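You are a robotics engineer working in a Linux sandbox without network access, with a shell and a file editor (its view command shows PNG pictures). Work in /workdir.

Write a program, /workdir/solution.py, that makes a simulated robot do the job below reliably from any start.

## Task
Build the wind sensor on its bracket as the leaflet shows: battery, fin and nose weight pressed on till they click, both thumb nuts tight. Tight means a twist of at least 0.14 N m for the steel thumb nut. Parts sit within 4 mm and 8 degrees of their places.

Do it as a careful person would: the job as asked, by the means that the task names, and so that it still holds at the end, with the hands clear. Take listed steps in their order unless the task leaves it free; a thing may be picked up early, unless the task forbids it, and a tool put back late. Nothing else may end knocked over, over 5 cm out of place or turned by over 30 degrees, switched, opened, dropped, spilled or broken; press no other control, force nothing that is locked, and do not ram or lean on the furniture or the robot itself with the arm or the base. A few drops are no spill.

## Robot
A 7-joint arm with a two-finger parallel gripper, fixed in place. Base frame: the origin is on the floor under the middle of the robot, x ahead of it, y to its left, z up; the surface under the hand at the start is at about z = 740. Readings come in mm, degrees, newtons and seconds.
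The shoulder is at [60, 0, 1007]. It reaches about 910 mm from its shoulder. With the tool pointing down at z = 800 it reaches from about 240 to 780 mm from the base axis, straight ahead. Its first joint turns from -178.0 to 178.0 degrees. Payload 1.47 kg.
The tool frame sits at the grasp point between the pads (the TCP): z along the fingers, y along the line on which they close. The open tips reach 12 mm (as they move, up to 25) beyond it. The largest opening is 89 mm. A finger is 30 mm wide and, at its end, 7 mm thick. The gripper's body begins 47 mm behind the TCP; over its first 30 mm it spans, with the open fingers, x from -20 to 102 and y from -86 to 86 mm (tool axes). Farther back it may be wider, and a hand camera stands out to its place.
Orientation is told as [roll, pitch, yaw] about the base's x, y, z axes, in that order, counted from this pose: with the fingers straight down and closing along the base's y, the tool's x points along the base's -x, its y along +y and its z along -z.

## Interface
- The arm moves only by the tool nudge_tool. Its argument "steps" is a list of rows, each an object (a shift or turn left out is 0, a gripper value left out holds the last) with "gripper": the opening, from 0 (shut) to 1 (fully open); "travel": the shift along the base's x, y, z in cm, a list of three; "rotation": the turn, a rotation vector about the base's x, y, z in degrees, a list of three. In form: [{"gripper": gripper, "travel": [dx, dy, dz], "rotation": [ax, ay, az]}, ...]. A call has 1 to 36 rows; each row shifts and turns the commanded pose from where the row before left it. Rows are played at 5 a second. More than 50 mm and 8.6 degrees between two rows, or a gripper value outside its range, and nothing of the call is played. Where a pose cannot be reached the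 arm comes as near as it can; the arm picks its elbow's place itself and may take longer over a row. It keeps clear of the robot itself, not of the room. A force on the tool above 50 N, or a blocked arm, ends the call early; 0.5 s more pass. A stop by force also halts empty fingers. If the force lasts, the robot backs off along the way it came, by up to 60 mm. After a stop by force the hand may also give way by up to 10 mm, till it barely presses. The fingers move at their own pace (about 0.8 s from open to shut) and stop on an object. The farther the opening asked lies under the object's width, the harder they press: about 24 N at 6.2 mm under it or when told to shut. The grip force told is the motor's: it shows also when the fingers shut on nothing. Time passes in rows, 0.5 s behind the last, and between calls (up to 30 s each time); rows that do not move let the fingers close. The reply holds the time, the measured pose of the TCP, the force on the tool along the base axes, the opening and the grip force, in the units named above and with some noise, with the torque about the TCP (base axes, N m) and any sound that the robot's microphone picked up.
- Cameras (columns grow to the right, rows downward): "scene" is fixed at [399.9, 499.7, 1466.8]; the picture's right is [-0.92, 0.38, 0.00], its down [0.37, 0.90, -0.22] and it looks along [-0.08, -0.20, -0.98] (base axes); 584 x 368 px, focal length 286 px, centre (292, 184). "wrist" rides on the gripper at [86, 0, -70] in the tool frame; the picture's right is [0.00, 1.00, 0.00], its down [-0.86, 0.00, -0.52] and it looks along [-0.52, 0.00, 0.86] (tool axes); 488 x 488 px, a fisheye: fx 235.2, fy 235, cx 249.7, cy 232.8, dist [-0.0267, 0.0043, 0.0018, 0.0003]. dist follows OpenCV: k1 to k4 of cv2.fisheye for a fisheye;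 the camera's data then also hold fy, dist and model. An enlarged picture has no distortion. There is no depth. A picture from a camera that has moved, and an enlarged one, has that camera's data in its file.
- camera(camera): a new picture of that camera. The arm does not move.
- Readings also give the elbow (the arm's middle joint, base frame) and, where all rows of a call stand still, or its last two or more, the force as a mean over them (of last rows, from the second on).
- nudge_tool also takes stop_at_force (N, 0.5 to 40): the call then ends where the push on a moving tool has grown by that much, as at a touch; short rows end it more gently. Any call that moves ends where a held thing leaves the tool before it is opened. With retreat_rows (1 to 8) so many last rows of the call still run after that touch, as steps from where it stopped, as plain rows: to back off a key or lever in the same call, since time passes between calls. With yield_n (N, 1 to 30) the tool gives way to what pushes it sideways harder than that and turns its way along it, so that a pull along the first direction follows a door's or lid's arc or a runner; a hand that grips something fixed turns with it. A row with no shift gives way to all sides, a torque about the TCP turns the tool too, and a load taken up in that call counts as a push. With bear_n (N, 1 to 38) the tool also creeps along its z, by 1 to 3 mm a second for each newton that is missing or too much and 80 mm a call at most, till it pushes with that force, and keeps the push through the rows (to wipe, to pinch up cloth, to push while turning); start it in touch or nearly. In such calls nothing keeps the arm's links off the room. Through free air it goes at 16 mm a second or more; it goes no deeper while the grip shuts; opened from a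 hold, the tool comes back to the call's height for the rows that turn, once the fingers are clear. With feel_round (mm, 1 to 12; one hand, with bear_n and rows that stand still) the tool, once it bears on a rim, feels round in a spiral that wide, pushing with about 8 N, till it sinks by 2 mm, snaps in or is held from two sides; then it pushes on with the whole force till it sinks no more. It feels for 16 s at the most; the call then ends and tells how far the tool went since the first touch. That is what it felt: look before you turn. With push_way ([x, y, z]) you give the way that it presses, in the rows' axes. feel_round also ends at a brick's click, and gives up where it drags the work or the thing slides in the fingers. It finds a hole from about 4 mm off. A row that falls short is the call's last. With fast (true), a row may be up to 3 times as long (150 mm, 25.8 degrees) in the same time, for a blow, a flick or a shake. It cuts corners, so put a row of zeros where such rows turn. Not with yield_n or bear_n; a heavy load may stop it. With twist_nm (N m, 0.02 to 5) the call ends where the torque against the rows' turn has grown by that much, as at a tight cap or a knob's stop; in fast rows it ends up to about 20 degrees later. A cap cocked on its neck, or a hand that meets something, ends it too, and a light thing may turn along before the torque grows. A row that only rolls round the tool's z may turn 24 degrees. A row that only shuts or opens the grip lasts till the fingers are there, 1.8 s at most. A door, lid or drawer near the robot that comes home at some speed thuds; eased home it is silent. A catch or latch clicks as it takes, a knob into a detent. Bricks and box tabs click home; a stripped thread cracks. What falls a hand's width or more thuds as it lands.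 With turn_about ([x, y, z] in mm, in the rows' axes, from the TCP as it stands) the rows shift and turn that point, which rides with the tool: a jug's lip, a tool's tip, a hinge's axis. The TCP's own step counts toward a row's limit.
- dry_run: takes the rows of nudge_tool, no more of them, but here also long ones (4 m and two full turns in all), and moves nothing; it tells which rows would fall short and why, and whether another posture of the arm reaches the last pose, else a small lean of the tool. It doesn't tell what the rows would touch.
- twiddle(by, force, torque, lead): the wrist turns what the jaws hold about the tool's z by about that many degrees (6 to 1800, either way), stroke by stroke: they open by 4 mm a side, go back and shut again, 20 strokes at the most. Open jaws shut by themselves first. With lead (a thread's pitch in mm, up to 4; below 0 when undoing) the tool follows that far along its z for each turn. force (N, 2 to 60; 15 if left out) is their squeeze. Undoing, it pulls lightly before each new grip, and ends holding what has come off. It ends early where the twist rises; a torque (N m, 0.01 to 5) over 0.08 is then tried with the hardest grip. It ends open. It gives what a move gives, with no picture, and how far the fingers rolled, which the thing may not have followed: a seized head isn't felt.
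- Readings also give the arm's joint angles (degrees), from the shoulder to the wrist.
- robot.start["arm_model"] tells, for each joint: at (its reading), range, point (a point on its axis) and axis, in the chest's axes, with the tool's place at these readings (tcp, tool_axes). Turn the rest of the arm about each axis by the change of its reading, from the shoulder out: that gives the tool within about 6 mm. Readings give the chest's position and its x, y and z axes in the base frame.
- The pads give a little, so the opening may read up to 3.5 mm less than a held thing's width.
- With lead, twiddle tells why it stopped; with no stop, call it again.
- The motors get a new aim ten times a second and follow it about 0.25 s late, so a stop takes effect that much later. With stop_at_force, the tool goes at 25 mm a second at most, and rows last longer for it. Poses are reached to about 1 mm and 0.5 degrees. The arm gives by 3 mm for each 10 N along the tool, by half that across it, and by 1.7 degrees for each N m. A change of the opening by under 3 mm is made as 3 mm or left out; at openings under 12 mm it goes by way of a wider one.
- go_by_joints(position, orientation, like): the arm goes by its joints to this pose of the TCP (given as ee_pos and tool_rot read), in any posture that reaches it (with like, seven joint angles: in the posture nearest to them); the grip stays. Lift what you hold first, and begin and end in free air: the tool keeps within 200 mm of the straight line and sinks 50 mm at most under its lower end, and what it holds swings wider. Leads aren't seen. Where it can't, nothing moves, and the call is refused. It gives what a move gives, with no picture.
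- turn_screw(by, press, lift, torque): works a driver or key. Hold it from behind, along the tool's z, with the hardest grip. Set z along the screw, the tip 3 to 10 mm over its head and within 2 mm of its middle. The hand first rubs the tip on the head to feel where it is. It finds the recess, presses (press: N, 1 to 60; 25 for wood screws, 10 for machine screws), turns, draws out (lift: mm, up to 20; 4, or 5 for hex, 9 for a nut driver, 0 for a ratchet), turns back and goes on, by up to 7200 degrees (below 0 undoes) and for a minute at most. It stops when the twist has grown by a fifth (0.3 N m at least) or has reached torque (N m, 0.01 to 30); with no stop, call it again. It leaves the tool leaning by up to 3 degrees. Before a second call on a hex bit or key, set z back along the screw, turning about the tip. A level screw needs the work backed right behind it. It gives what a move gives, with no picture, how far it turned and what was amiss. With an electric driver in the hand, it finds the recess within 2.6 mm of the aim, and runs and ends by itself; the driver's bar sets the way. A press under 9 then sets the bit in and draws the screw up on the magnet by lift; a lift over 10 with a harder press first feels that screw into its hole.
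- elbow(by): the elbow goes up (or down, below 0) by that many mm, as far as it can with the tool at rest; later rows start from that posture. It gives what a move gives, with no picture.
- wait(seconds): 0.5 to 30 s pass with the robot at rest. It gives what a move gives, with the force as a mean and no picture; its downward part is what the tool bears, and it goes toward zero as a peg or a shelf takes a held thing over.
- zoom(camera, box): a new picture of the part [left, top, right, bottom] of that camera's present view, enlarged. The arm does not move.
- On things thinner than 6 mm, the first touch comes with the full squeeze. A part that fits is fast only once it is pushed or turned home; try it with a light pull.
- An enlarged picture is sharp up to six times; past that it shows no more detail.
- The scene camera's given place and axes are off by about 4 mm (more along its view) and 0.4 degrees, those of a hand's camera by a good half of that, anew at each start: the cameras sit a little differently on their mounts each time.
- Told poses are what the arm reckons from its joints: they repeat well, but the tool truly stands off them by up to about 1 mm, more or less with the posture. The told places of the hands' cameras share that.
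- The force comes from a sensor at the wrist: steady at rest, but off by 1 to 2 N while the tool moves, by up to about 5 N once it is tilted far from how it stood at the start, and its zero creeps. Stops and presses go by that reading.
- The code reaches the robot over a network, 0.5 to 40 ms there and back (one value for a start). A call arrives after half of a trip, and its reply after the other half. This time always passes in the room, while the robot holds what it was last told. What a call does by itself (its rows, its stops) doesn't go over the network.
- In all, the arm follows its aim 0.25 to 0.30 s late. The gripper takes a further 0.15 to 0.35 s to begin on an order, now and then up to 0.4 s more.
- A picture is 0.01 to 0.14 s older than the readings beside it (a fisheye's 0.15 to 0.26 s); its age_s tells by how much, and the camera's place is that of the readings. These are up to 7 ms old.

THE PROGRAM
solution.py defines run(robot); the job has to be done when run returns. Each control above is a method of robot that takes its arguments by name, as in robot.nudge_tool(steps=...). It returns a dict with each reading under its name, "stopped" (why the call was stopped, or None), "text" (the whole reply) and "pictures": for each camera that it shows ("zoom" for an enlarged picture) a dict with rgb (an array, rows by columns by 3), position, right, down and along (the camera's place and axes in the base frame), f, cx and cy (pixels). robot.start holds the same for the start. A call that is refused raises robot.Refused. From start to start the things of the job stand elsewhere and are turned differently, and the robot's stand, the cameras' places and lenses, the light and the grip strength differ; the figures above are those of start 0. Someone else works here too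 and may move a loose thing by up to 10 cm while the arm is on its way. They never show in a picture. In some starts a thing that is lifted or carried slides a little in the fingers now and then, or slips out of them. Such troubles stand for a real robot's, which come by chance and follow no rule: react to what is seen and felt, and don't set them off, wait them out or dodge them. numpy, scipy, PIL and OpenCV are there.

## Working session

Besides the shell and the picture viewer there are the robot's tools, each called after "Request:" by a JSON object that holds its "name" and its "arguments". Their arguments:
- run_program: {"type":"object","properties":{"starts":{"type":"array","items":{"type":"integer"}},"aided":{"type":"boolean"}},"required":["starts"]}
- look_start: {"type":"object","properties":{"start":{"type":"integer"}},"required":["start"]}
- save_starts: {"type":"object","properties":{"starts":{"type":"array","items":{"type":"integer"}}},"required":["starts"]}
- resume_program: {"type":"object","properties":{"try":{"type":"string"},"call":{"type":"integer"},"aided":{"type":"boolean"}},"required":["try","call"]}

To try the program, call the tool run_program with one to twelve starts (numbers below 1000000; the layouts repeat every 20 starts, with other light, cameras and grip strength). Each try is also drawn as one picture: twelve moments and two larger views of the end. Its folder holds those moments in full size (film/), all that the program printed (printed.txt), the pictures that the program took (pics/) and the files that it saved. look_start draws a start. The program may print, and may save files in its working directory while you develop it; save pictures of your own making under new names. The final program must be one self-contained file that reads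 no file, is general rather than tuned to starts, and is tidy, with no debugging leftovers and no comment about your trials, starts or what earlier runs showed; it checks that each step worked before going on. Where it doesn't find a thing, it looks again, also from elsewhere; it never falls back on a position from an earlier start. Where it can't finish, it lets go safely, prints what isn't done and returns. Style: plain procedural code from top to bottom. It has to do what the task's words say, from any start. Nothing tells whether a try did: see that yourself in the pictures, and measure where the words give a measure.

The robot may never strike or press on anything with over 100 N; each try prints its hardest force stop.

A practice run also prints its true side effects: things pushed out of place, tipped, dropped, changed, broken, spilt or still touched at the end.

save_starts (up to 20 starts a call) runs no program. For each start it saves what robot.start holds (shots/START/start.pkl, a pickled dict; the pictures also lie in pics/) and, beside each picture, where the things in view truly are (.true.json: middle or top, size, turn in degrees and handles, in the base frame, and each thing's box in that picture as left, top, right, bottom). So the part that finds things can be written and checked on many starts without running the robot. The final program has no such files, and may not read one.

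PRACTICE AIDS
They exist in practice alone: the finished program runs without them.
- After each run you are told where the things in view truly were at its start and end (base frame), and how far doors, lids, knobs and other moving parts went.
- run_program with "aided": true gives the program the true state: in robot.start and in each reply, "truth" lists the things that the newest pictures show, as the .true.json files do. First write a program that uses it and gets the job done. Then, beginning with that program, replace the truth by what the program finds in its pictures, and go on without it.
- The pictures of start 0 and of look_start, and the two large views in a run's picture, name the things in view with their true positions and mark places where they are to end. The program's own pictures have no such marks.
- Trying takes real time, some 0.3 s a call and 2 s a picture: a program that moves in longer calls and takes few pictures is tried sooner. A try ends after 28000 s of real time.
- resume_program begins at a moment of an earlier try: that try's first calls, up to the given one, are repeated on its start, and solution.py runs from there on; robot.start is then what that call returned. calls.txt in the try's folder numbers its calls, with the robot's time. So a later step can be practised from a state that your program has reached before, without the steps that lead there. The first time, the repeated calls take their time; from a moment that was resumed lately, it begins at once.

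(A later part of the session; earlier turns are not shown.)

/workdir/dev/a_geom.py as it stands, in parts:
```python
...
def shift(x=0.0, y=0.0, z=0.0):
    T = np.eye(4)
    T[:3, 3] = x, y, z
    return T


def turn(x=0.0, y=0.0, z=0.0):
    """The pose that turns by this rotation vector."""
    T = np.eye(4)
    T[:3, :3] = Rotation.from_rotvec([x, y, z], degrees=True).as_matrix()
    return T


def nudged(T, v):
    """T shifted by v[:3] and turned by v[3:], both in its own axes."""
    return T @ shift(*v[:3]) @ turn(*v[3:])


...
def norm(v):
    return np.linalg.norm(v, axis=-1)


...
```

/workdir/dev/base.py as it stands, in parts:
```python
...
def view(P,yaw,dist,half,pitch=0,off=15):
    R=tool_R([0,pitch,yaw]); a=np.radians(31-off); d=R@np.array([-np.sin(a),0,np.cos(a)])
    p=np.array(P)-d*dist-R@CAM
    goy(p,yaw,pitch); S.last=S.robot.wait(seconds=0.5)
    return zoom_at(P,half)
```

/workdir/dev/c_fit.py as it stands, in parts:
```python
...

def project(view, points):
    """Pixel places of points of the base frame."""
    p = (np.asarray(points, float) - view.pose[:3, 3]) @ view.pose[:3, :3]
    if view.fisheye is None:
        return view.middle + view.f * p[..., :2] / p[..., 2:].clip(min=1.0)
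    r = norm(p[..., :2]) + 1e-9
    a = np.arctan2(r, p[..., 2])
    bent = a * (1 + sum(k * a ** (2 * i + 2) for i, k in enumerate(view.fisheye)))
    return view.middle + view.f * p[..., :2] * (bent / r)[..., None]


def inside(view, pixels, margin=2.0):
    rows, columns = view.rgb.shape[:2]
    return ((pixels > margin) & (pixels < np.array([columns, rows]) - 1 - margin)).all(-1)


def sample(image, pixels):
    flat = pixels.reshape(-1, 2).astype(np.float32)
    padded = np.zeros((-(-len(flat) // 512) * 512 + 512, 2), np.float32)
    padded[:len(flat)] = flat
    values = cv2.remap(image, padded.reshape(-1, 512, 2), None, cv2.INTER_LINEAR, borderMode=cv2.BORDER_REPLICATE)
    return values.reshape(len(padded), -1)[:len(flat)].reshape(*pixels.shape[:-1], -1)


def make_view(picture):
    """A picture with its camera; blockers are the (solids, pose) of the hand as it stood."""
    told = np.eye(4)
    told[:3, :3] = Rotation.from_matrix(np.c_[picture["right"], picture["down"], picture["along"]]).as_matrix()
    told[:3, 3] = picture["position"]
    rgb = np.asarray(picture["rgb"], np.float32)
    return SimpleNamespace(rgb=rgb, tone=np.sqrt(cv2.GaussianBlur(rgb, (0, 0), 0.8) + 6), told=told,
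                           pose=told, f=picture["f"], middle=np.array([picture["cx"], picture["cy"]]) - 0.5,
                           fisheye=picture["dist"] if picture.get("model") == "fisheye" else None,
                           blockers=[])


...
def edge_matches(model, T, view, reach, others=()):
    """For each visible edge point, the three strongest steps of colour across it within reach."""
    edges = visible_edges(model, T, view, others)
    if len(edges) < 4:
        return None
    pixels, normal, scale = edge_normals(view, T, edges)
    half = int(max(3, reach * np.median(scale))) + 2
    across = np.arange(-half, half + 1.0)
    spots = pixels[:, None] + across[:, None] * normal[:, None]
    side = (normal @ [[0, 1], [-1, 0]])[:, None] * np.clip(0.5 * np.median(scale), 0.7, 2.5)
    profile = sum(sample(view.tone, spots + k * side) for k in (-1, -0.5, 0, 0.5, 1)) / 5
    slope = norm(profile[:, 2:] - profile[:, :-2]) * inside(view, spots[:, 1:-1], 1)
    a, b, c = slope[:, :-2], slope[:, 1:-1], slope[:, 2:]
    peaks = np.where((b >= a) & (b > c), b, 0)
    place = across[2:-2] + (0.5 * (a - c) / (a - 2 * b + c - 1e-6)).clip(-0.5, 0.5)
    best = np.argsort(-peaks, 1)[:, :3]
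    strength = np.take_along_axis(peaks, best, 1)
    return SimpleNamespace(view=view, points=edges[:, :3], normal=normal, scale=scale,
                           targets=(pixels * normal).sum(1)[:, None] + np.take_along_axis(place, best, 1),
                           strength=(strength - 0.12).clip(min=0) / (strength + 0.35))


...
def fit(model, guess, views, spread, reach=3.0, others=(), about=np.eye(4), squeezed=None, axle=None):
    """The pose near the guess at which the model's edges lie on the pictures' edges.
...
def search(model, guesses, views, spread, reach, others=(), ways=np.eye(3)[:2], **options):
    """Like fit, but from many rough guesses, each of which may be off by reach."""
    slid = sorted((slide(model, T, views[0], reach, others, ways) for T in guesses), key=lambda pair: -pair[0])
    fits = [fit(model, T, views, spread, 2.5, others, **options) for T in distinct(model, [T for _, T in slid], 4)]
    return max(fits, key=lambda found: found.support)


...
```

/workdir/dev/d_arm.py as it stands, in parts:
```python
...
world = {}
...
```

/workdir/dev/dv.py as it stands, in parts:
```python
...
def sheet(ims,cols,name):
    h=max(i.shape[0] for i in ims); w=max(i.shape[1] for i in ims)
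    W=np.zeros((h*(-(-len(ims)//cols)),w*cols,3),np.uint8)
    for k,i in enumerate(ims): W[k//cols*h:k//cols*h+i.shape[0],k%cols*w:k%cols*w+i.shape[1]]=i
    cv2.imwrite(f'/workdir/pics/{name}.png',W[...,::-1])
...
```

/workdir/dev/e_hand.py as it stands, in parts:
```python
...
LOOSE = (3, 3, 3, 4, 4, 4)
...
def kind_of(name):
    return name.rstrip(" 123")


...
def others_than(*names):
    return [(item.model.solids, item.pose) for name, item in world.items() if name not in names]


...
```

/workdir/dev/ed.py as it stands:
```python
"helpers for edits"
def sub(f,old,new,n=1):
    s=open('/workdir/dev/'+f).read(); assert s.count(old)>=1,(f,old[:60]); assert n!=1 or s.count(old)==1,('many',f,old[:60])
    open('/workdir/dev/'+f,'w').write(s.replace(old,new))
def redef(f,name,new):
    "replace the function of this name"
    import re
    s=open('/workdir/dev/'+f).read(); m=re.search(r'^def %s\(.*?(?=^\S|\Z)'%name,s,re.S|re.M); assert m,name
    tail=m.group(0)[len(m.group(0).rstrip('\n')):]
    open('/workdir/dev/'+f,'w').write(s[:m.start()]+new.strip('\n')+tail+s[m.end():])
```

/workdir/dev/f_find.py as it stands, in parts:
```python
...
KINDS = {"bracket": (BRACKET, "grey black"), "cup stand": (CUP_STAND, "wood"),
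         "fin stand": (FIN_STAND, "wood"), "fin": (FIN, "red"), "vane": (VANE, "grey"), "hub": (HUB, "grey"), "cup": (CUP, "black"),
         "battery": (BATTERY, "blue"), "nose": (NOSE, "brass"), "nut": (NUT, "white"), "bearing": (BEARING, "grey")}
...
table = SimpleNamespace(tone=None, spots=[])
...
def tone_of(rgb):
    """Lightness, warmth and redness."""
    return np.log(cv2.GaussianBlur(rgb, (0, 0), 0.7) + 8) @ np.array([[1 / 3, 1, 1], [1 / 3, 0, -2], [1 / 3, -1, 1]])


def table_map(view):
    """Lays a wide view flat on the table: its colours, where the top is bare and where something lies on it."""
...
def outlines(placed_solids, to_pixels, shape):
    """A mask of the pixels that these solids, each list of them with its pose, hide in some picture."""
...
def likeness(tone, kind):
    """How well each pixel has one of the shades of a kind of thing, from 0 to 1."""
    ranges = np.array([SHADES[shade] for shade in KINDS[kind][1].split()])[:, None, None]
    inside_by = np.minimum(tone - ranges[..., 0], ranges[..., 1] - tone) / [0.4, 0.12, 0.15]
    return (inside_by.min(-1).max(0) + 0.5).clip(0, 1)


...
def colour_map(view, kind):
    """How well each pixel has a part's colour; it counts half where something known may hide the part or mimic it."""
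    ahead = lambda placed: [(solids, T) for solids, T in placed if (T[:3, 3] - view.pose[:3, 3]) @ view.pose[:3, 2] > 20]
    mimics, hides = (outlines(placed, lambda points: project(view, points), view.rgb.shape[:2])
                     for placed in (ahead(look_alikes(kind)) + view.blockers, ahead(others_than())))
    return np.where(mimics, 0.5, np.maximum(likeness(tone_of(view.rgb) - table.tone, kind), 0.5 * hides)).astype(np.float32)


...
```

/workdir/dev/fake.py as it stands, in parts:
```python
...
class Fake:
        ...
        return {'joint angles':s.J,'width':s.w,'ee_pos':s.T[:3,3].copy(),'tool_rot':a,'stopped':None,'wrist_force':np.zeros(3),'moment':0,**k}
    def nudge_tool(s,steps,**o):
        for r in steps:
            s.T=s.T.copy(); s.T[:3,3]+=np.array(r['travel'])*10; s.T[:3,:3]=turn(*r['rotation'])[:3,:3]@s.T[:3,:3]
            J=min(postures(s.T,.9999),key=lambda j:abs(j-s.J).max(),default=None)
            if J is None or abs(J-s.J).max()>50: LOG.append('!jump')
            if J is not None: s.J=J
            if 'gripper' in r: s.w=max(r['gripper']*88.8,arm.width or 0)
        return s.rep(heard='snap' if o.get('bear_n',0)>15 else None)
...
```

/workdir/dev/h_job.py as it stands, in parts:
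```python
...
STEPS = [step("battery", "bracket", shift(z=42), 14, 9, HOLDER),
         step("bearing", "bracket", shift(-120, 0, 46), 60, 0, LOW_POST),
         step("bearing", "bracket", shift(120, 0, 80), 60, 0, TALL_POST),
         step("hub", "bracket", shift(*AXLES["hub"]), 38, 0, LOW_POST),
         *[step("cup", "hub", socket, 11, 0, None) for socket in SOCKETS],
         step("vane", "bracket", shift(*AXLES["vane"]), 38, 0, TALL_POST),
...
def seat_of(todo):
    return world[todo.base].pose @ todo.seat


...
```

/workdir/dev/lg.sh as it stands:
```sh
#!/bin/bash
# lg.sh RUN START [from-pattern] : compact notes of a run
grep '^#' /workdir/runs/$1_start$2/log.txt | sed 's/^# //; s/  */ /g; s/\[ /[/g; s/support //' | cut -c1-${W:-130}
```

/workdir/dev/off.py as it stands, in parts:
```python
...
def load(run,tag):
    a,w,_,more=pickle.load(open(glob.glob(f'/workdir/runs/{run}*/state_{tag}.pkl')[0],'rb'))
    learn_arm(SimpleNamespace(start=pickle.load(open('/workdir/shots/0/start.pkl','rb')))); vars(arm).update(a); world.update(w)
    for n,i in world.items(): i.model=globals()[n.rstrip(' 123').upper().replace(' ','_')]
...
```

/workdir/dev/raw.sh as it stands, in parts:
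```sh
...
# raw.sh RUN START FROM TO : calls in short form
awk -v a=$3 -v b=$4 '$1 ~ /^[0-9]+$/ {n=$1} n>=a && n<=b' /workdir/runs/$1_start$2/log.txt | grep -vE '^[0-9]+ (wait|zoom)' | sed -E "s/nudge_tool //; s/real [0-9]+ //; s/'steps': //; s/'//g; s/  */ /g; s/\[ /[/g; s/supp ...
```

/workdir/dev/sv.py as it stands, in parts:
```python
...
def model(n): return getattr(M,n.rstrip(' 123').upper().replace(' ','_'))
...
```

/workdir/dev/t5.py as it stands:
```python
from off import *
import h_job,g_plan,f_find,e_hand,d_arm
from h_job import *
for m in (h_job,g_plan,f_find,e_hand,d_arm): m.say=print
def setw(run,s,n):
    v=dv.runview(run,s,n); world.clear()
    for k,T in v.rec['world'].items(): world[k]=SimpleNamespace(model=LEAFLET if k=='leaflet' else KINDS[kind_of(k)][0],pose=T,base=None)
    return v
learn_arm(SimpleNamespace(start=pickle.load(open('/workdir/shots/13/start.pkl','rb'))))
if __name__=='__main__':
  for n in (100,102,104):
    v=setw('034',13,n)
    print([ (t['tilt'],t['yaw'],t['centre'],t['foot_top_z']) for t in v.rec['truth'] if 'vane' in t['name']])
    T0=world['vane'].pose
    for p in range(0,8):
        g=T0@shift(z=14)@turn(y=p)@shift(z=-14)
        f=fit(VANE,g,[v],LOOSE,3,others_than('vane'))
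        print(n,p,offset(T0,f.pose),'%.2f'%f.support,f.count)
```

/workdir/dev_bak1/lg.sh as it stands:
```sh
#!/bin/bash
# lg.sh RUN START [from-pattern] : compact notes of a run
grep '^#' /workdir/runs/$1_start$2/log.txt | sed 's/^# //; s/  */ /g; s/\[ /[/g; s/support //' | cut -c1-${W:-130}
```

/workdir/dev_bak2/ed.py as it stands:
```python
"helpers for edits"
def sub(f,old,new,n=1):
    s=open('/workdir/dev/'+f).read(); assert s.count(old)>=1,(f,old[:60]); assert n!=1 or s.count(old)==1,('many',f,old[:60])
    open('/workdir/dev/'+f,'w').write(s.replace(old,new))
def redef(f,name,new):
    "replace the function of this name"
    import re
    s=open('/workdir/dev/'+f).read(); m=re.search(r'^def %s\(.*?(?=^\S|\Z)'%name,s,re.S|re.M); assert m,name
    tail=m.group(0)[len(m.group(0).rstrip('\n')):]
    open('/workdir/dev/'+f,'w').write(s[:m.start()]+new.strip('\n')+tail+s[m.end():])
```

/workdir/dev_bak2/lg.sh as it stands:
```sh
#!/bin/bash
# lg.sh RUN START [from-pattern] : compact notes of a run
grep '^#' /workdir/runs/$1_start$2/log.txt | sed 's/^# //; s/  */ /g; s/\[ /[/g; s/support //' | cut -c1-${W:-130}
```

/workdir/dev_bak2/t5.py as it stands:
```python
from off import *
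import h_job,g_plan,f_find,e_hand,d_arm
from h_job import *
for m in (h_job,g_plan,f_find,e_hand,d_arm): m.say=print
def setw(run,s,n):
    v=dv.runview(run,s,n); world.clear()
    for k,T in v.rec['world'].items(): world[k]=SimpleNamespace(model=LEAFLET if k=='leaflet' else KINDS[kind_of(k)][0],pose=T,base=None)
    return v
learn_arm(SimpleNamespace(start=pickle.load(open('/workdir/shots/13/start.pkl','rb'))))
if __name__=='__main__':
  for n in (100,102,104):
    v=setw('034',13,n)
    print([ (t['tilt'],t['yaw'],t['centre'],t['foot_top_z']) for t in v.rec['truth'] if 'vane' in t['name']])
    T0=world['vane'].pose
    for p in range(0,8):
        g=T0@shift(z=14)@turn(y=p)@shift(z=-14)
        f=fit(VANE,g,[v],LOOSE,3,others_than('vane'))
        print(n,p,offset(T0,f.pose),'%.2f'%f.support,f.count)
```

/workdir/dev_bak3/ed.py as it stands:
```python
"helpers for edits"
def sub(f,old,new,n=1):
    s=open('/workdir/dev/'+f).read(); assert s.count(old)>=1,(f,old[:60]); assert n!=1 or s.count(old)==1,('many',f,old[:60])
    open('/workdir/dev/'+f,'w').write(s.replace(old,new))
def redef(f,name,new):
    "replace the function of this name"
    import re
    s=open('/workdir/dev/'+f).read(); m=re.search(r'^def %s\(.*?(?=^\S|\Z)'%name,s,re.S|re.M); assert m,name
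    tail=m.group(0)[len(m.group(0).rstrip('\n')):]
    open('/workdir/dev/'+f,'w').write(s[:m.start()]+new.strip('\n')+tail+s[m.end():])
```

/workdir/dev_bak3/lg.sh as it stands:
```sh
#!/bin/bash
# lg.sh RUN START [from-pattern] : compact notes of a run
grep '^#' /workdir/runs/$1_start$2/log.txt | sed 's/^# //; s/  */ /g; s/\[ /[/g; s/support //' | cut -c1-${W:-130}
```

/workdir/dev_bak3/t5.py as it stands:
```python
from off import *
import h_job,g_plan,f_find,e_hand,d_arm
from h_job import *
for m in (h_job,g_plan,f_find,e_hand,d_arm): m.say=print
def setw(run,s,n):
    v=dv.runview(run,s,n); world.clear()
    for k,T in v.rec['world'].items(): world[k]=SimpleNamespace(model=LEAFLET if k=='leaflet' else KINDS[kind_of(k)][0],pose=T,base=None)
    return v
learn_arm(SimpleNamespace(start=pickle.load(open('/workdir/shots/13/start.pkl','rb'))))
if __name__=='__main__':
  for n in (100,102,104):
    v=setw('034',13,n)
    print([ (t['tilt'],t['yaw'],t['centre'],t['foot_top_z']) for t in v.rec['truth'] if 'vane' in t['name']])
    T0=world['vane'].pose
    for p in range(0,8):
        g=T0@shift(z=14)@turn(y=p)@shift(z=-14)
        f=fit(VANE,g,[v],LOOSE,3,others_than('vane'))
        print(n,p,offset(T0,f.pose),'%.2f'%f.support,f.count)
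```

```bash
cd /workdir/dev; cp -r /workdir/dev /workdir/dev_bak4; sed -n '/^def runview/,$p' dv.py; cat > p1.py <<'E'
from ed import *
sub('c_fit.py','''    return SimpleNamespace(rgb=rgb, tone=np.sqrt(cv2.GaussianBlur(rgb, (0, 0), 0.8) + 6), told=told,
''','''    tone = np.sqrt(cv2.GaussianBlur(rgb, (0, 0), BLUR) + 6)
    grain = np.percentile(abs(rgb - cv2.GaussianBlur(rgb, (0, 0), 2))[rgb < 240], 40) / 0.52
    return SimpleNamespace(rgb=rgb, tone=tone, grain=grain, told=told,
''')
sub('c_fit.py','''    side = (normal @ [[0, 1], [-1, 0]])[:, None] * np.clip(0.5 * np.median(scale), 0.7, 2.5)
    profile = sum(sample(view.tone, spots + k * side) for k in (-1, -0.5, 0, 0.5, 1)) / 5
    slope = norm(profile[:, 2:] - profile[:, :-2]) * inside(view, spots[:, 1:-1], 1)
''','''    side = (normal @ [[0, 1], [-1, 0]])[:, None] * np.clip(ALONG * np.median(scale), 0.7, 5*ALONG)
    profile = sum(sample(view.tone, spots + k * side) for k in np.linspace(-1,1,NS)) / NS
    slope = norm(profile[:, 2:] - profile[:, :-2]) * inside(view, spots[:, 1:-1], 1)
    noise = np.maximum(FLOOR, KN * view.grain / profile[:, 2:-2].mean(-1))
''')
sub('c_fit.py','''    peaks = np.where((b >= a) & (b > c), b, 0)
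''','''    peaks = np.where((b >= a) & (b > c), (b - noise).clip(min=0) / (b + KS), 0)
''')
sub('c_fit.py','''    strength = np.take_along_axis(peaks, best, 1)
''','')
sub('c_fit.py','''strength=(strength - 0.12).clip(min=0) / (strength + 0.35))''','''strength=np.take_along_axis(peaks, best, 1))''')
sub('c_fit.py','def project(view','BLUR,ALONG,NS,FLOOR,KN,KS=.8,.5,5,.12,0,.35\ndef project(view')
E
python3 p1.py
cat > t18.py <<'E'
"supports of true and false fits under variants of the edge test"
from t5 import *
import c_fit,re
VAR=eval(sys.argv[1])
res=collections.defaultdict(list)
def variants(run,s,n):
    for i,var in enumerate(VAR):
        c_fit.BLUR,c_fit.ALONG,c_fit.NS,c_fit.FLOOR,c_fit.KN,c_fit.KS=var
        yield i,setw(run,s,n)
rng=np.random.default_rng(0)
for run,s in eval(sys.argv[2]):
    L=[l.split() for l in open(f'/workdir/runs/{run}_start{s}/log.txt') if l[0]=='#']
    seen_=collections.Counter(); step_=0
    for l in L:
        if l[1]=='checkpoint': step_=l[2]
        if l[1]!='measure': continue
        m=re.match(r'# measure (\D+(?: [123])?) (\d+) \[.*support (\S+) (\d+)',' '.join(l)); name,n,sup=m[1],int(m[2]),float(m[3]); k=kind_of(name)
        try: w=pickle.load(open(f'/workdir/runs/{run}_start{s}/view{n+1:03d}.pkl','rb')); me=pickle.load(open(f'/workdir/runs/{run}_start{s}/view{n:03d}.pkl','rb'))
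        except: continue
        if name=='bracket' and step_ in '012' and seen_['f'+step_]<1:
            seen_['f'+step_]+=1; todo=STEPS[int(step_)]; model=KINDS[todo.kind][0]
            for i,v in variants(run,s,n):
                v.blockers=v.blockers; seat=seat_of(todo)
                g=[seat@shift(z=z)@turn(x,y) for z in range(0,12,4) for x in (-10,0,10) for y in (-10,0,10)]
                f=search(model,g,[v],LOOSE,2.5,others_than())
                res['false '+todo.kind,s,i].append(f.support)
        if sup<.7 or name not in w['world'] or seen_[k]>=4 or rng.random()<.3: continue
        seen_[k]+=1
        T=me['tool']@w['in_hand'] if name==w['held']==me['held'] else w['world'][name]
        for i,v in variants(run,s,n):
            f=fit(KINDS[k][0],T,[v],(1,1,1,2,2,2),1.5,others_than(name),squeezed=v.tool if k=='cup' and me['held']==name else None)
            res[k,s,i].append(f.support)
ss=sorted({k[1] for k in res})
for k in sorted({k[0] for k in res}):
    for i in range(len(VAR)):
        print('%-14s'%k,i,' '.join('%3d/%3d'%(100*(max if k[:5]=='false' else min)(res[k,s,i]),100*np.median(res[k,s,i])) if res[k,s,i] else '   -   ' for s in ss))
print(ss)
E
time python3 t18.py '[(.8,.5,5,.12,0,.35),(.8,.5,5,.12,1.0,.35),(1.1,.7,7,.1,.55,.25)]' '[("040",s) for s in (20,21,27,28,29,31,35,37)]'
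```

```text
def runview(run,start,n,mount=None):
    d=glob.glob(f'/workdir/runs/{run}_start{start}')[0]; v=pickle.load(open(d+'/view%03d.pkl'%n,'rb'))
    arm.pose=v['tool']; arm.opening=v['opening']; arm.mount=v['mount'] if mount is None else mount
    w=hand_view({**v['pic'],'rgb':cv2.imdecode(v['pic']['rgb'],1)}); w.n=n; w.rec=v; return w
battery        0  25/ 57  56/ 58  25/ 68  54/ 97  45/100  50/ 82  27/ 34  27/ 78
battery        1   2/ 44  38/ 40  25/ 65  42/ 84  26/100  29/ 61  18/ 32  24/ 69
battery        2   5/ 49  42/ 45  26/ 68  44/ 90  37/ 99  29/ 65  24/ 33  25/ 73
bearing        0   0/ 96  72/ 82   0/ 63  83/ 85  34/ 41    -     11/ 62  35/ 68
bearing        1   0/ 91  26/ 40   0/ 63  23/ 26  34/ 40    -     10/ 61  36/ 67
bearing        2   0/ 93  38/ 48   0/ 63  28/ 32  34/ 37    -     11/ 61  35/ 67
bracket        0  70/ 89  97/ 98  82/ 95  96/ 98  94/ 99  70/ 92  79/ 97  93/ 97
bracket        1  66/ 78  94/ 96  80/ 94  88/ 90  91/ 98  53/ 75  69/ 97  86/ 96
bracket        2  67/ 79  94/ 96  82/ 93  93/ 94  91/ 99  58/ 77  77/ 97  91/ 97
cup            0  38/ 67  98/ 98  24/ 61  57/ 97  31/ 97  33/ 48  31/ 71  27/ 97
cup            1  14/ 58  95/ 95  17/ 58  24/ 93  19/ 96  13/ 18  24/ 60  23/ 95
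cup            2  19/ 59  94/ 95  23/ 60  30/ 94  23/ 96  19/ 24  29/ 63  24/ 97
false battery  0  83/ 83  91/ 91  72/ 72  93/ 93  85/ 85  85/ 85  83/ 83  83/ 83
false battery  1  68/ 68  70/ 70  68/ 68  72/ 72  67/ 67  52/ 52  83/ 83  80/ 80
false battery  2  71/ 71  81/ 81  71/ 71  79/ 79  82/ 82  55/ 55  81/ 81  78/ 78
false bearing  0  78/ 76  84/ 84  57/ 56  91/ 91  68/ 67    -     74/ 71  74/ 69
false bearing  1  52/ 48  47/ 47  52/ 50  50/ 50  56/ 54    -     55/ 54  57/ 51
false bearing  2  55/ 55  55/ 55  57/ 56  56/ 56  61/ 60    -     60/ 59  62/ 57
fin            0  76/ 89    -     95/ 95    -     80/ 95    -       -     36/ 67
fin            1  71/ 85    -     95/ 95    -     79/ 94    -       -     35/ 67
fin            2  68/ 86    -     95/ 95    -     79/ 95    -       -     34/ 66
hub            0  33/ 88    -     23/ 59    -     95/ 97    -     20/ 96  23/ 62
hub            1  19/ 88    -     22/ 59    -     93/ 95    -     17/ 94  17/ 57
hub            2  22/ 89    -     22/ 58    -     93/ 96    -     22/ 94  22/ 58
nose           0  68/ 90  44/ 44  19/ 61    -     20/ 68    -     33/ 37  31/ 64
nose           1  37/ 80  23/ 23  19/ 61    -     17/ 62    -     29/ 32  30/ 56
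nose           2  44/ 84  32/ 32  21/ 62    -     17/ 67    -     33/ 40  31/ 60
nut            0  17/ 73  34/ 36  12/ 99    -     15/ 71    -       -     78/100
nut            1  14/ 67  13/ 14  12/ 99    -     15/ 67    -       -     73/ 99
nut            2  14/ 71  19/ 22  13/ 99    -     15/ 70    -       -     74/100
vane           0  19/ 79    -     83/ 89    -     17/ 84    -       -     34/ 87
vane           1  14/ 77    -     83/ 89    -     14/ 84    -       -     34/ 86
vane           2  17/ 75    -     79/ 85    -     16/ 83    -       -     26/ 84
[20, 21, 27, 28, 29, 31, 35, 37]
real	0m53.807s
user	0m51.919s
sys	0m1.448s
```

```bash
cd /workdir/dev; python3 - <<'E'
from ed import *
sub('t18.py',"T=me['tool']@w['in_hand'] if name==w['held']==me['held'] else w['world'][name]","T=nudged(me['world'][name],[float(x) for x in re.search(r'\\[(.*?)\\]',' '.join(l))[1].split()])")
sub('t18.py',"if sup<.7 or name not in w['world'] or seen_[k]>=4","if sup<.7 or name not in me['world'] or (k=='bearing' and sup<.9) or (k=='battery' and sup<.9) or seen_[k]>=5")
E
time python3 t18.py '[(.8,.5,5,.12,0,.35),(.8,.5,5,.12,.8,.35),(1.1,.7,7,.1,.55,.25),(1.1,.9,9,.1,.45,.25)]' '[("040",s) for s in (20,21,27,28,29,31,35,37)]'
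```

```text
battery        0  94/100  99/100  96/ 99  91/100  97/100  92/ 93  97/100 100/100
battery        1  92/100  99/ 99  96/ 99  70/ 99  97/100  71/ 94  95/100  99/100
battery        2  92/100  98/ 99  87/100  72/100  94/100  73/ 89  96/100  96/100
battery        3  92/100  98/ 98  87/100  80/100  94/100  76/ 92  97/100  96/100
bearing        0  98/ 99  99/ 99  96/ 98  97/ 97  89/100    -     94/ 98  97/100
bearing        1  95/ 96  96/ 97  95/ 97  89/ 89  88/100    -     93/ 98  96/100
bearing        2  95/ 97  96/ 98  96/ 97  91/ 91  88/100    -     93/ 98  96/100
bearing        3  95/ 97  96/ 98  96/ 97  93/ 93  89/100    -     93/ 98  97/100
bracket        0  70/ 89  95/ 97  83/ 94  90/ 97  94/ 97  68/ 90  91/ 97  93/ 97
bracket        1  67/ 82  86/ 96  82/ 94  84/ 93  93/ 97  57/ 71  87/ 97  89/ 96
bracket        2  67/ 84  88/ 95  82/ 96  88/ 94  92/ 97  58/ 71  88/ 97  91/ 96
bracket        3  67/ 87  88/ 96  81/ 95  85/ 94  92/ 97  59/ 84  88/ 97  92/ 96
cup            0  93/ 98  98/ 98  96/ 97  96/ 98  97/ 97  91/ 96  97/ 98  97/ 97
cup            1  90/ 96  95/ 95  96/ 97  92/ 95  96/ 97  89/ 92  95/ 97  94/ 97
cup            2  92/ 97  94/ 94  96/ 97  89/ 95  96/ 97  89/ 91  95/ 97  94/ 98
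cup            3  93/ 97  94/ 94  96/ 97  91/ 96  96/ 97  89/ 92  95/ 97  95/ 98
false battery  0  83/ 83  91/ 91  72/ 72  93/ 93  85/ 85  85/ 85  83/ 83  83/ 83
false battery  1  68/ 68  73/ 73  70/ 70  78/ 78  80/ 80  58/ 58  81/ 81  82/ 82
false battery  2  71/ 71  81/ 81  71/ 71  79/ 79  82/ 82  55/ 55  81/ 81  78/ 78
false battery  3  73/ 73  82/ 82  71/ 71  81/ 81  82/ 82  57/ 57  83/ 83  81/ 81
false bearing  0  78/ 76  84/ 84  57/ 56  91/ 91  68/ 67    -     74/ 71  74/ 69
false bearing  1  55/ 53  51/ 51  55/ 53  52/ 52  58/ 57    -     57/ 57  58/ 54
false bearing  2  55/ 55  55/ 55  57/ 56  56/ 56  61/ 60    -     60/ 59  62/ 57
false bearing  3  62/ 60  61/ 61  58/ 56  58/ 58  62/ 62    -     61/ 60  67/ 61
fin            0  98/100    -     95/ 95    -     93/ 93    -       -       -   
fin            1  97/100    -     95/ 95    -     92/ 93    -       -       -   
fin            2  97/100    -     95/ 95    -     93/ 93    -       -       -   
fin            3  97/100    -     96/ 96    -     93/ 93    -       -       -   
hub            0  93/ 96    -     93/ 95    -     95/ 96    -     95/ 97  94/ 96
hub            1  92/ 93    -     93/ 95    -     94/ 95    -     95/ 96  94/ 96
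hub            2  91/ 93    -     90/ 94    -     93/ 95    -     92/ 96  93/ 94
hub            3  91/ 94    -     90/ 94    -     94/ 95    -     92/ 95  92/ 94
nose           0  98/100  92/ 92  97/100    -     97/100    -     99/ 99  96/ 99
nose           1  85/ 97  77/ 77  97/100    -     90/ 99    -     98/ 99  87/ 99
nose           2  85/ 98  80/ 80  97/100    -     92/100    -     99/ 99  89/100
nose           3  88/ 99  81/ 81  97/100    -     94/100    -     99/ 99  91/100
nut            0  99/100  98/ 99  98/ 99    -     99/ 99    -       -     99/100
nut            1  98/100  94/ 97  98/ 99    -     99/ 99    -       -     99/100
nut            2  99/100  96/ 98  99/ 99    -     99/ 99    -       -     99/100
nut            3  99/100  97/ 98  99/ 99    -     99/ 99    -       -     99/100
vane           0  75/ 78    -     79/ 83    -     81/ 84    -       -     83/ 90
vane           1  74/ 77    -     79/ 83    -     81/ 84    -       -     83/ 90
vane           2  70/ 72    -     76/ 80    -     80/ 81    -       -     80/ 89
vane           3  70/ 72    -     75/ 80    -     80/ 81    -       -     79/ 87
[20, 21, 27, 28, 29, 31, 35, 37]
real	1m24.320s
user	1m20.735s
sys	0m2.671s
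```

```bash
cd /workdir/dev; python3 - <<'E'
from ed import *
sub('c_fit.py','BLUR,ALONG,NS,FLOOR,KN,KS=.8,.5,5,.12,0,.35\n','')
sub('c_fit.py','''    tone = np.sqrt(cv2.GaussianBlur(rgb, (0, 0), BLUR) + 6)
    grain = np.percentile(abs(rgb - cv2.GaussianBlur(rgb, (0, 0), 2))[rgb < 240], 40) / 0.52
''','''    tone = np.sqrt(cv2.GaussianBlur(rgb, (0, 0), 0.8) + 6)
    grain = np.percentile(abs(rgb - cv2.GaussianBlur(rgb, (0, 0), 2)), 40) / 0.52
''')
sub('c_fit.py','np.clip(ALONG * np.median(scale), 0.7, 5*ALONG)','np.clip(0.5 * np.median(scale), 0.7, 2.5)')
sub('c_fit.py','for k in np.linspace(-1,1,NS)) / NS','for k in (-1, -0.5, 0, 0.5, 1)) / 5')
sub('c_fit.py','np.maximum(FLOOR, KN * view.grain','np.maximum(0.12, 0.8 * view.grain')
sub('c_fit.py','(b + KS)','(b + 0.35)')
E
cat > t19.py <<'E'
"tones of the parts"
from t5 import *
import re
rng=np.random.default_rng(0); res=collections.defaultdict(list)
for run,s in eval(sys.argv[1]):
    L=[l.split() for l in open(f'/workdir/runs/{run}_start{s}/log.txt') if l[0]=='#']
    v=setw(run,s,0); table_map(v); cnt=collections.Counter()
    for l in L:
        if l[1]!='measure': continue
        m=re.match(r'# measure (\D+(?: [123])?) (\d+) \[.*support (\S+) (\d+)',' '.join(l)); name,n,sup=m[1],int(m[2]),float(m[3]); k=kind_of(name)
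        if sup<.9 or cnt[k]>=3 or k=='bracket': continue
        v=setw(run,s,n); me=v.rec
        if me['held'] or name not in world: continue
        cnt[k]+=1
        T=nudged(me['world'][name],[float(x) for x in re.search(r'\[(.*?)\]',' '.join(l))[1].split()]); model=KINDS[k][0]
        mask=ndimage.binary_erosion(outlines([(model.solids,T)],lambda p:project(v,p),v.rgb.shape[:2])&~outlines(v.blockers,lambda p:project(v,p),v.rgb.shape[:2]),iterations=3)
        if mask.sum()<300: continue
        tone=tone_of(v.rgb)-table.tone
        res[k].append((tone[mask][rng.integers(0,mask.sum(),300)],likeness(tone,k)[mask].mean()))
import matplotlib
E
sed -i '$d' t19.py; cat >> t19.py <<'E'
ims=[]
for k,r in res.items():
    t=np.vstack([x[0] for x in r]); print(k,len(r),'likeness',np.percentile([x[1] for x in r],[0,10,50]),'\n',np.percentile(t,[5,25,50,75,95],axis=0).T)
E
time python3 t19.py '[("040",s) for s in (20,21,27,28,29,31,35,37,38)]+[("038",s) for s in (5,7,9,15,16,17,19)]'
```

```text
cup 44 likeness [0.89 0.92 0.99] 
 [[-2.3  -1.94 -1.55 -1.25 -0.97]
 [-0.47 -0.34 -0.26 -0.19 -0.03]
 [ 0.01  0.09  0.13  0.16  0.22]]
battery 36 likeness [0.28 0.88 0.94] 
 [[-1.65 -1.25 -1.06 -0.89 -0.44]
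 [-1.27 -1.15 -0.96 -0.68 -0.25]
 [ 0.08  0.13  0.17  0.2   0.24]]
bearing 41 likeness [0.   0.29 0.31] 
 [[-1.6  -1.04 -0.6  -0.28  0.12]
 [-1.22 -0.66 -0.23 -0.02  0.07]
 [-0.03  0.01  0.11  0.16  0.21]]
hub 36 likeness [0.74 0.78 0.83] 
 [[-1.52 -0.76 -0.55 -0.42 -0.29]
 [-0.37 -0.33 -0.3  -0.26 -0.17]
 [ 0.06  0.09  0.12  0.13  0.15]]
nut 37 likeness [0.04 0.11 0.68] 
 [[-0.86 -0.43 -0.25 -0.05  0.2 ]
 [-0.47 -0.26 -0.21 -0.09  0.02]
 [-0.01  0.05  0.1   0.13  0.2 ]]
nose 36 likeness [0.51 0.95 0.99] 
 [[-1.35 -1.   -0.83 -0.67 -0.38]
 [ 0.45  0.86  1.12  1.27  1.46]
 [-0.9  -0.78 -0.68 -0.54 -0.21]]
vane 20 likeness [0.62 0.71 0.82] 
 [[-1.18 -0.59 -0.36 -0.15  0.05]
 [-0.32 -0.29 -0.27 -0.22  0.12]
 [ 0.01  0.08  0.1   0.11  0.13]]
fin 17 likeness [0.7  0.87 0.95] 
 [[-1.42 -1.12 -0.89 -0.65 -0.43]
 [ 0.34  0.64  0.91  1.07  1.3 ]
 [ 0.28  0.48  0.87  1.16  1.3 ]]
real	0m26.084s
user	0m27.174s
sys	0m1.088s
```

```bash
cd /workdir/dev; cat > t20.py <<'E'
from t5 import *
ims=[]
for run,s,n,k in eval(sys.argv[1]):
    table_map(setw(run,s,0))
    for i in range(3):
        v=setw(run,s,n+i); world.pop(k,None)
        if v.fisheye is not None: ims+= [np.zeros((240,240,3),np.uint8)]*2; continue
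        m=colour_map(v,kind_of(k)); im=cv2.resize((255*(v.rgb/255)**.7).astype(np.uint8),(240,240)); cv2.putText(im,f'{s}:{n+i}',(2,12),0,.5,(255,0,255))
        ims+=[im,cv2.resize((np.stack([m]*3,-1)*255).astype(np.uint8),(240,240))]
sheet(ims,6,'vw')
E
python3 t20.py '[("040",27,221,"fin"),("040",35,134,"cup 1"),("040",35,137,"cup 1"),("040",38,41,"bearing 2"),("040",38,92,"vane"),("040",36,50,"bearing 1")]'
```

```text
(no output)
```

View /workdir/pics/vw.png

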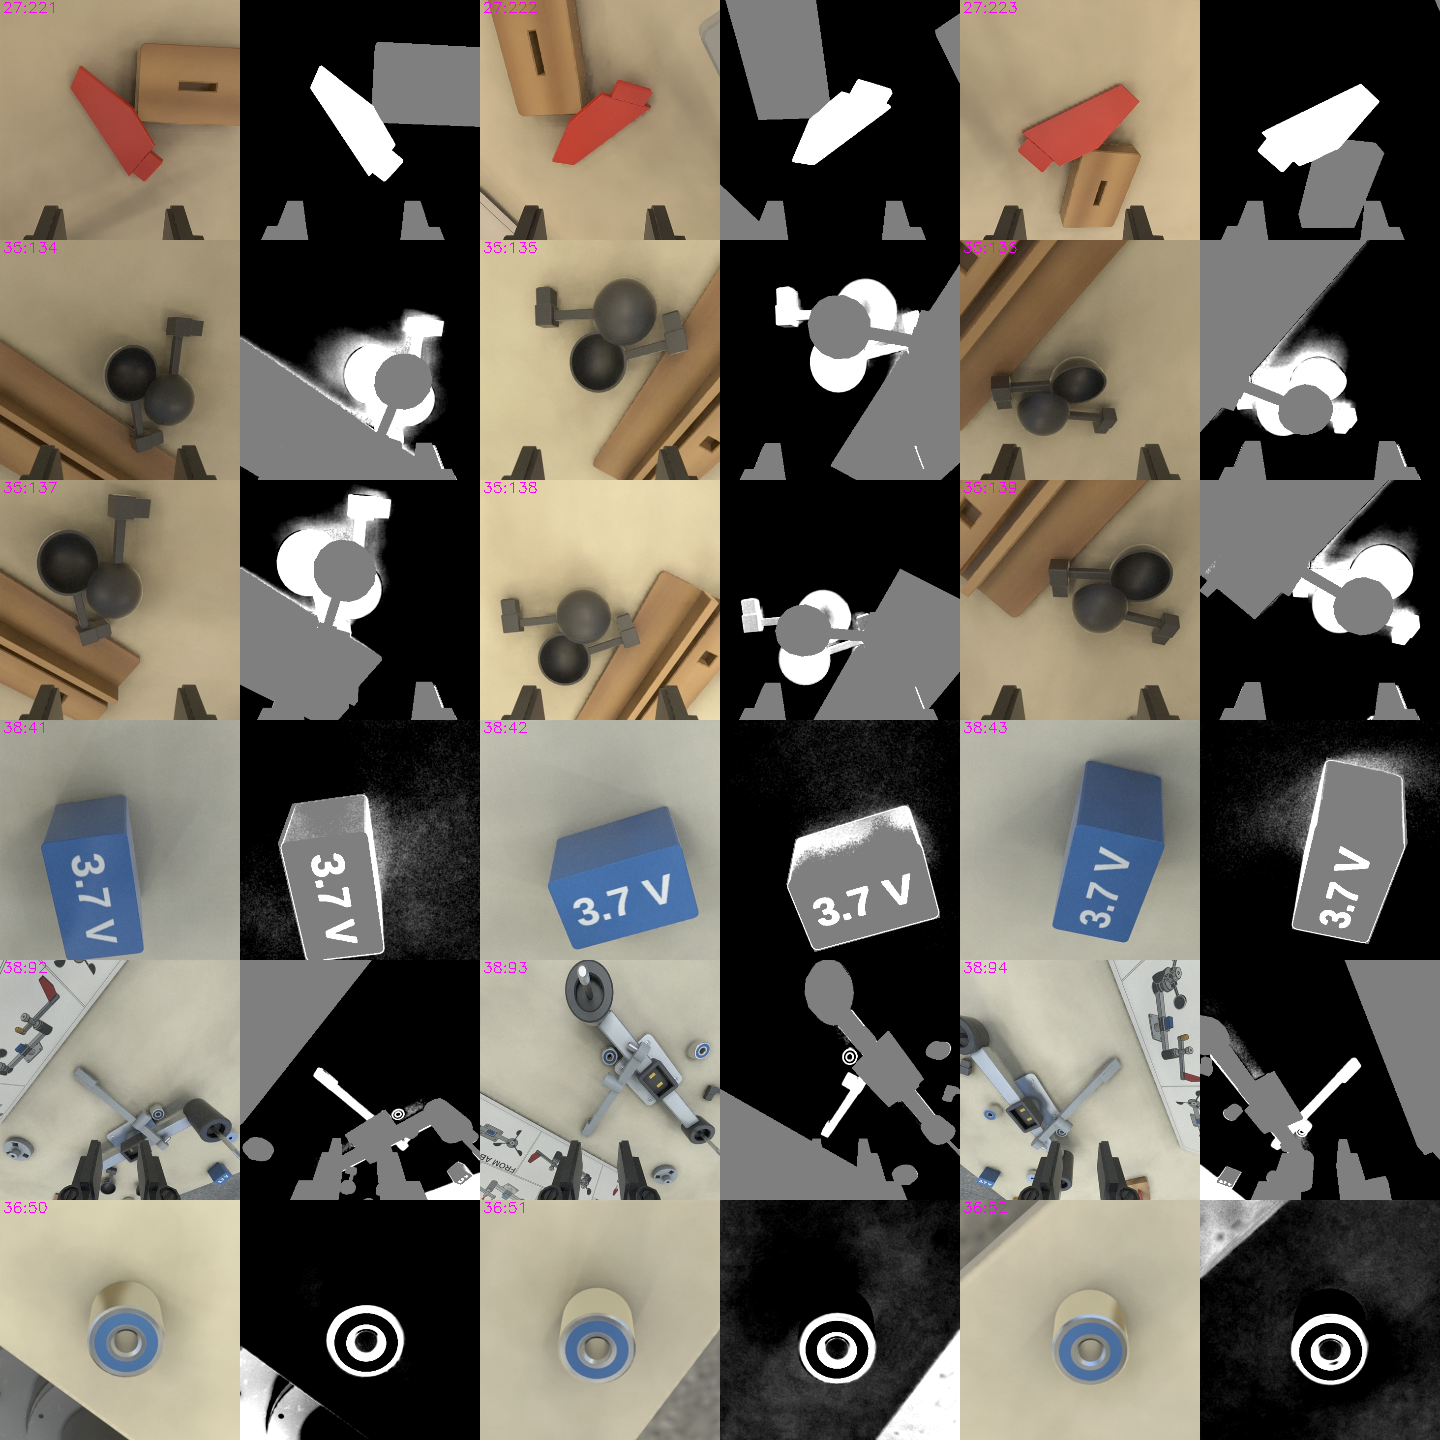

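```bash
cd /workdir/dev; grep -n "CHAOS nut 1" -A22 ../runs/040_start37/log.txt | grep -vE '^[0-9]+-[0-9]+ (wait|zoom)' | sed -E "s/nudge_tool //; s/real [0-9]+ //; s/'steps': //; s/'//g; s/  */ /g; s/, /,/g" | cut -c1-330; grep -n "CHAOS nut 1" -B3 ../runs/040_start37/log.txt | cut -c1-300
```

```text
732:# CHAOS nut 1 over height 140
733-551 {(1,[0.0,0.0,0.0],[0.0,0.0,0.0])} t 796.9 [551.7,254.1,880.1] [-0.4,0.2,-165.4] [-0.1,1.0,0.7] [-0.15,-0.02,0.01] 41.6 0.0 [27.5,20.6,-0.3,104.9,0.5,54.1,12.2] {mean force: [-0.18,1.0,0.49]} 
734-552 {(1,[0.0,0.0,0.0],[0.0,0.0,0.0])} t 798.0 [551.6,254.3,880.1] [-0.4,0.2,-165.4] [-0.2,1.2,0.6] [-0.13,0.0,0.0] 27.3 28.2 [27.5,20.6,-0.3,104.9,0.5,54.1,12.2] {mean force: [-0.2,1.13,0.7]} 
735-# TROUBLE chaos
738-# measure nut 1 150 [ 0.3 -0.16 -7.53 -0.05 0.15 0.08] support 1.00 132
739-555 go_by_joints {position: [556.63,-33.74,792.72],orientation: [-0.7,0.35,149.83],like: [-4.05,20.08,0.0,122.6,0.81,36.72,25.52]} t 801.4 [550.3,252.1,869.9] [-5.5,0.6,-170.2] [0.8,7.7,-4.7] [-0.19,0.04,0.0] 27.5 27.6 [23.5,20.0,2.3,108.2,5.7,49.9,12.1] {stops so far: 1,the hardest at 66 N,stopped: the force on the tool pas
740-# TROUBLE stopped on the way (the force on the tool passed its limit at 66 N (the readings are from after the stop); the commanded pose is now the measured one)
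743-# measure nut 1 151 [ 0.17 -0.78 9.45 -2.79 2.87 0.18] support 1.00 113
744-558 {(2,[-0.1,0.2,40.1],[-0.69,-0.12,0.19])} t 805.0 [549.8,251.1,884.2] [-4.2,-0.1,-170.0] [0.7,0.9,1.0] [-0.13,0.05,0.01] 0.0 14.5 [23.9,19.3,2.0,106.4,4.2,53.2,13.3] {stops so far: 2,the hardest at 66 N,stopped: stopped in row 2: the force on the tool passed its limit at 50 N (the } 
745-# TROUBLE stopped on the way (stopped in row 2: the force on the tool passed its limit at 50 N (the readings are from after the stop); the commanded pose is now the measured one)
748-561 {(1,[0.0,0.0,0.0],[0.0,0.0,0.0])} t 807.9 [549.1,251.1,883.4] [-4.3,0.0,-169.9] [-0.4,0.7,0.6] [-0.13,-0.07,0.01] 38.0 0.1 [23.9,19.2,2.1,106.7,4.3,53.0,13.2] {mean force: [-0.22,1.28,0.86],stops so far: 2,the hardest at 66 N} 
749-562 {(6,[0.58,-2.87,39.89],[-0.0,-0.0,-0.0]),stop_at_force: 15} t 810.0 [547.8,248.7,920.4] [-3.9,-0.4,-170.0] [-0.4,1.1,0.5] [-0.18,-0.06,0.0] 38.0 0.1 [23.7,16.6,2.1,103.9,3.9,58.9,13.7] {stops so far: 2,the hardest at 66 N} 
750-563 {(3,[-15.97,-4.09,11.47],[-3.95,-1.42,16.4])} t 811.2 [532.6,244.4,931.2] [0.2,-0.2,-153.4] [-0.4,0.6,-0.1] [-0.1,-0.06,0.0] 38.0 0.1 [24.1,13.8,3.6,105.7,-1.3,60.8,1.7] {stops so far: 2,the hardest at 66 N} 
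753-# measure bracket 153 [-0. 0. 0. 0. 0. -0.] support 0.00 0
729-549 wait {'seconds': 0.6} t 795.4 real 1216 [551.7, 254.1, 880.0] [-0.4, 0.2, -165.4] [-0.1, 1.0, 0.4] [-0.17, -0.02, 0.01] 27.3 28.1 [27.5, 20.6, -0.3, 104.9, 0.5, 54.1, 12.2] {'mean force': [-0.18, 1.05, 0.12]} 
730-550 zoom {'camera': 'wrist', 'box': [209, 242, 289, 322]} t None real 1217 149 {} 
731-# measure nut 1 149 [ 0.01  0.    0.   -0.01 -0.01  0.  ] support 1.00 123
732:# CHAOS nut 1 over height 140
```

```bash
cd /workdir/dev; grep -n "fingers missed the cup 3" -B9 ../runs/040_start28/log.txt | grep -vE '^[0-9]+-[0-9]+ (wait|zoom)' | sed -E "s/nudge_tool //; s/real [0-9]+ //; s/'steps': //; s/'//g; s/  */ /g; s/, /,/g" | cut -c1-230; W=200 ./lg.sh 040 28 | grep "pick_out cup "; echo; grep -n "fingers met something" -B6 ../runs/040_start27/log.txt | grep -vE '^[0-9]+-[0-9]+ (wait|zoom)' | sed -E "s/nudge_tool //; s/real [0-9]+ //; s/'steps': //; s/'//g; s/  */ /g; s/, /,/g" | cut -c1-230 | head -12
```

```text
93-69 {(2,[-0.21,-0.09,-49.96],[0.01,-0.0,-0.0])} t 93.7 [442.7,579.8,829.0] [2.6,-4.0,159.2] [0.5,0.1,-0.3] [-0.02,0.1,-0.01] 52.8 0.0 [54.4,62.0,2.8,43.8,0.8,77.7,76.3] {} 
96-# measure cup 3 34 [ 2.33 -1.79 -8.02 -0.43 -10.23 0.29] support 1.00 348
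97-72 {(2,[-2.13,-3.4,-10.29],[3.09,-0.98,9.72])} t 96.2 [440.8,576.4,820.2] [-0.6,-3.7,169.2] [0.3,-0.1,-0.3] [0.01,0.06,-0.01] 52.8 0.0 [54.6,56.2,1.6,56.2,2.5,68.6,65.4] {} 
98-73 {(8,[-1.86,0.72,-28.32],[-0.0,0.0,-0.0]),stop_at_force: 6} t 98.3 [438.6,577.6,791.3] [-0.5,-3.7,169.1] [0.3,0.0,-0.3] [0.0,0.07,0.0] 52.8 0.1 [54.8,58.2,1.6,57.3,2.5,65.5,65.5] {} 
99-74 {(1,[0.0,0.0,0.0],[0.0,0.0,0.0])} t 100.1 [438.6,577.6,791.4] [-0.5,-3.7,169.1] [0.3,0.0,-0.2] [-0.01,0.07,0.0] 0.0 21.9 [54.8,58.2,1.6,57.4,2.5,65.5,65.5] {mean force: [0.29,-0.05,-0.23]} 
100-75 {(1,[0.0,0.0,0.0],[0.0,0.0,0.0])} t 101.6 [438.6,577.6,791.4] [-0.5,-3.7,169.1] [0.2,-0.1,-0.3] [0.0,0.05,0.0] 49.8 0.0 [54.8,58.2,1.6,57.4,2.5,65.5,65.5] {mean force: [0.32,-0.04,-0.29]} 
101-76 {(5,[2.61,-0.88,39.9],[0.0,0.0,0.0]),stop_at_force: 15} t 103.7 [441.8,576.4,831.1] [-0.5,-3.7,169.1] [0.4,0.1,-0.5] [-0.04,0.08,0.0] 49.8 0.1 [54.5,55.9,1.6,54.9,2.4,70.3,65.5] {} 
102:# TROUBLE the fingers missed the cup 3
--
105-78 go_by_joints {position: [449.02,569.57,822.56],orientation: [-14.01,-1.6,-131.37],like: [51.27,55.34,0.0,58.13,15.19,68.16,-3.06]} t 111.1 [448.3,570.1,823.0] [-13.8,-1.4,-131.3] [0.2,0.0,-0.2] [-0.01,0.07,-0.02] 52.8 0.0 [
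108-# measure cup 3 35 [-3.58 0.47 -2.08 1.72 -3.21 -0.66] support 0.97 360
109-81 {(1,[2.4,1.36,-12.46],[-0.63,0.77,3.56])} t 113.8 [452.0,571.7,811.0] [-14.0,-2.7,-128.0] [0.5,0.0,-0.4] [0.0,0.11,0.01] 52.8 0.1 [49.9,60.1,2.7,51.3,12.2,71.9,-4.6] {} 
110-82 {(8,[-6.49,2.83,-27.61],[0.0,0.0,0.0]),stop_at_force: 6} t 115.9 [445.8,574.3,784.5] [-13.9,-2.5,-128.0] [1.5,-0.2,1.9] [0.02,-0.01,0.01] 52.8 0.7 [50.4,61.1,2.9,53.8,12.3,68.1,-4.7] {} 
111-83 {(1,[0.0,0.0,0.0],[0.0,0.0,0.0])} t 117.6 [444.8,574.7,783.1] [-14.5,-2.7,-127.6] [0.1,-0.4,2.4] [0.01,0.14,0.01] 0.0 22.0 [50.1,61.6,3.3,53.2,12.4,68.6,-5.3] {mean force: [0.53,-0.84,3.55]} 
112-84 {(1,[0.0,0.0,0.0],[0.0,0.0,0.0])} t 119.1 [445.8,574.3,782.5] [-14.2,-2.3,-127.6] [0.5,-0.1,-0.3] [0.0,0.1,0.01] 50.5 0.1 [50.2,61.2,3.1,54.1,12.3,67.7,-5.3] {mean force: [0.5,-0.11,0.24]} 
113-85 {(5,[8.82,-4.64,38.74],[0.0,-0.0,-0.0]),stop_at_force: 15} t 121.2 [454.6,569.8,821.1] [-14.2,-2.4,-127.6] [0.5,-0.3,-0.6] [0.03,0.11,0.0] 50.5 0.0 [49.3,59.4,3.2,51.0,11.9,72.8,-4.9] {} 
114:# TROUBLE the fingers missed the cup 3
pick_out cup stand 16 1 0.84 0.71 358 59 [419.33 560.56 740.02] [0. 0. 1.]
pick_out cup 21 1 0.70 0.88 371 44 [519.66 499.05 745.94] [0.19 -0.98 0. ]
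pick_out cup 22 1 0.70 0.90 362 40 [323.77 533.8 746.66] [0.19 -0.98 -0. ]
pick_out cup 23 1 0.26 0.75 343 57 [485.29 567.27 746.26] [0.28 -0.96 0.05]

755-# measure nut 1 160 [ 0.18 0.76 0.09 0. 0. -0. ] support 0.98 104
756-567 {(1,[0.0,0.0,0.0],[0.0,0.0,0.0])} t 992.7 [621.5,93.8,836.1] [-0.2,0.1,-173.0] [-1.3,-0.9,0.1] [0.15,-0.18,0.0] 40.7 0.1 [9.4,27.3,0.0,102.7,0.2,49.9,2.3] {mean force: [-1.28,-0.94,0.02]} 
757-568 go_by_joints {position: [642.49,95.53,810.94],orientation: [0.02,2.03,-120.0],like: [8.84,32.49,0.0,99.23,2.13,47.03,-52.61]} t 994.8 [642.8,95.4,811.1] [-0.1,1.9,-119.8] [-1.4,-1.1,-0.6] [0.18,-0.2,0.0] 40.7 0.1 [7.8,32.6
758-569 {(1,[0.06,0.39,-12.05],[-0.02,0.03,0.0])} t 995.6 [642.6,95.9,799.3] [-0.1,1.9,-119.9] [-1.0,-0.6,0.0] [0.1,-0.14,-0.01] 40.7 0.1 [7.8,33.7,1.3,99.3,1.2,45.9,-52.0] {} 
759-570 {(8,[0.49,0.85,-27.98],[0.0,-0.0,-0.0]),stop_at_force: 6} t 997.6 [643.1,96.1,781.4] [0.0,2.0,-120.0] [-2.6,-1.0,1.0] [0.16,-0.26,0.0] 40.7 0.1 [7.7,35.6,1.4,99.7,1.1,43.5,-52.0] {stopped: stopped in row 7: the force on th
760-571 {(3,[-0.75,-0.55,29.48],[-0.0,0.0,-0.0])} t 998.7 [642.0,96.0,810.3] [-0.1,1.9,-120.0] [-1.5,-0.7,0.1] [0.12,-0.22,-0.01] 40.7 0.0 [7.6,32.5,1.5,99.3,1.1,47.1,-51.9] {} 
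761:# TROUBLE the fingers met something on the way to the nut 1
--
767-# measure nut 1 161 [ 0.62 -0.01 -0.04 0. 0. 0. ] support 0.99 72
768-576 {(1,[0.83,0.36,-12.03],[0.0,-0.0,0.0])} t 1006.1 [643.3,96.0,799.9] [-0.1,1.9,-119.9] [-1.1,-0.6,0.5] [0.1,-0.16,-0.01] 40.7 0.0 [7.6,33.8,1.5,99.1,1.0,45.9,-51.9] {} 
769-577 {(8,[0.44,0.81,-28.44],[0.0,-0.0,-0.0]),stop_at_force: 6} t 1008.1 [643.3,96.6,781.4] [0.0,2.0,-120.0] [-2.7,-1.1,0.8] [0.16,-0.31,-0.01] 40.7 0.1 [7.6,35.6,1.6,99.5,0.9,43.6,-51.9] {stopped: stopped in row 7: the force on
770-578 {(3,[-0.33,-1.05,29.44],[0.0,-0.0,-0.0])} t 1009.2 [643.3,95.3,810.7] [-0.1,1.9,-120.0] [-1.3,-0.8,0.2] [0.13,-0.19,0.0] 40.7 0.0 [7.3,32.7,1.7,98.8,0.9,47.3,-51.9] {} 
```

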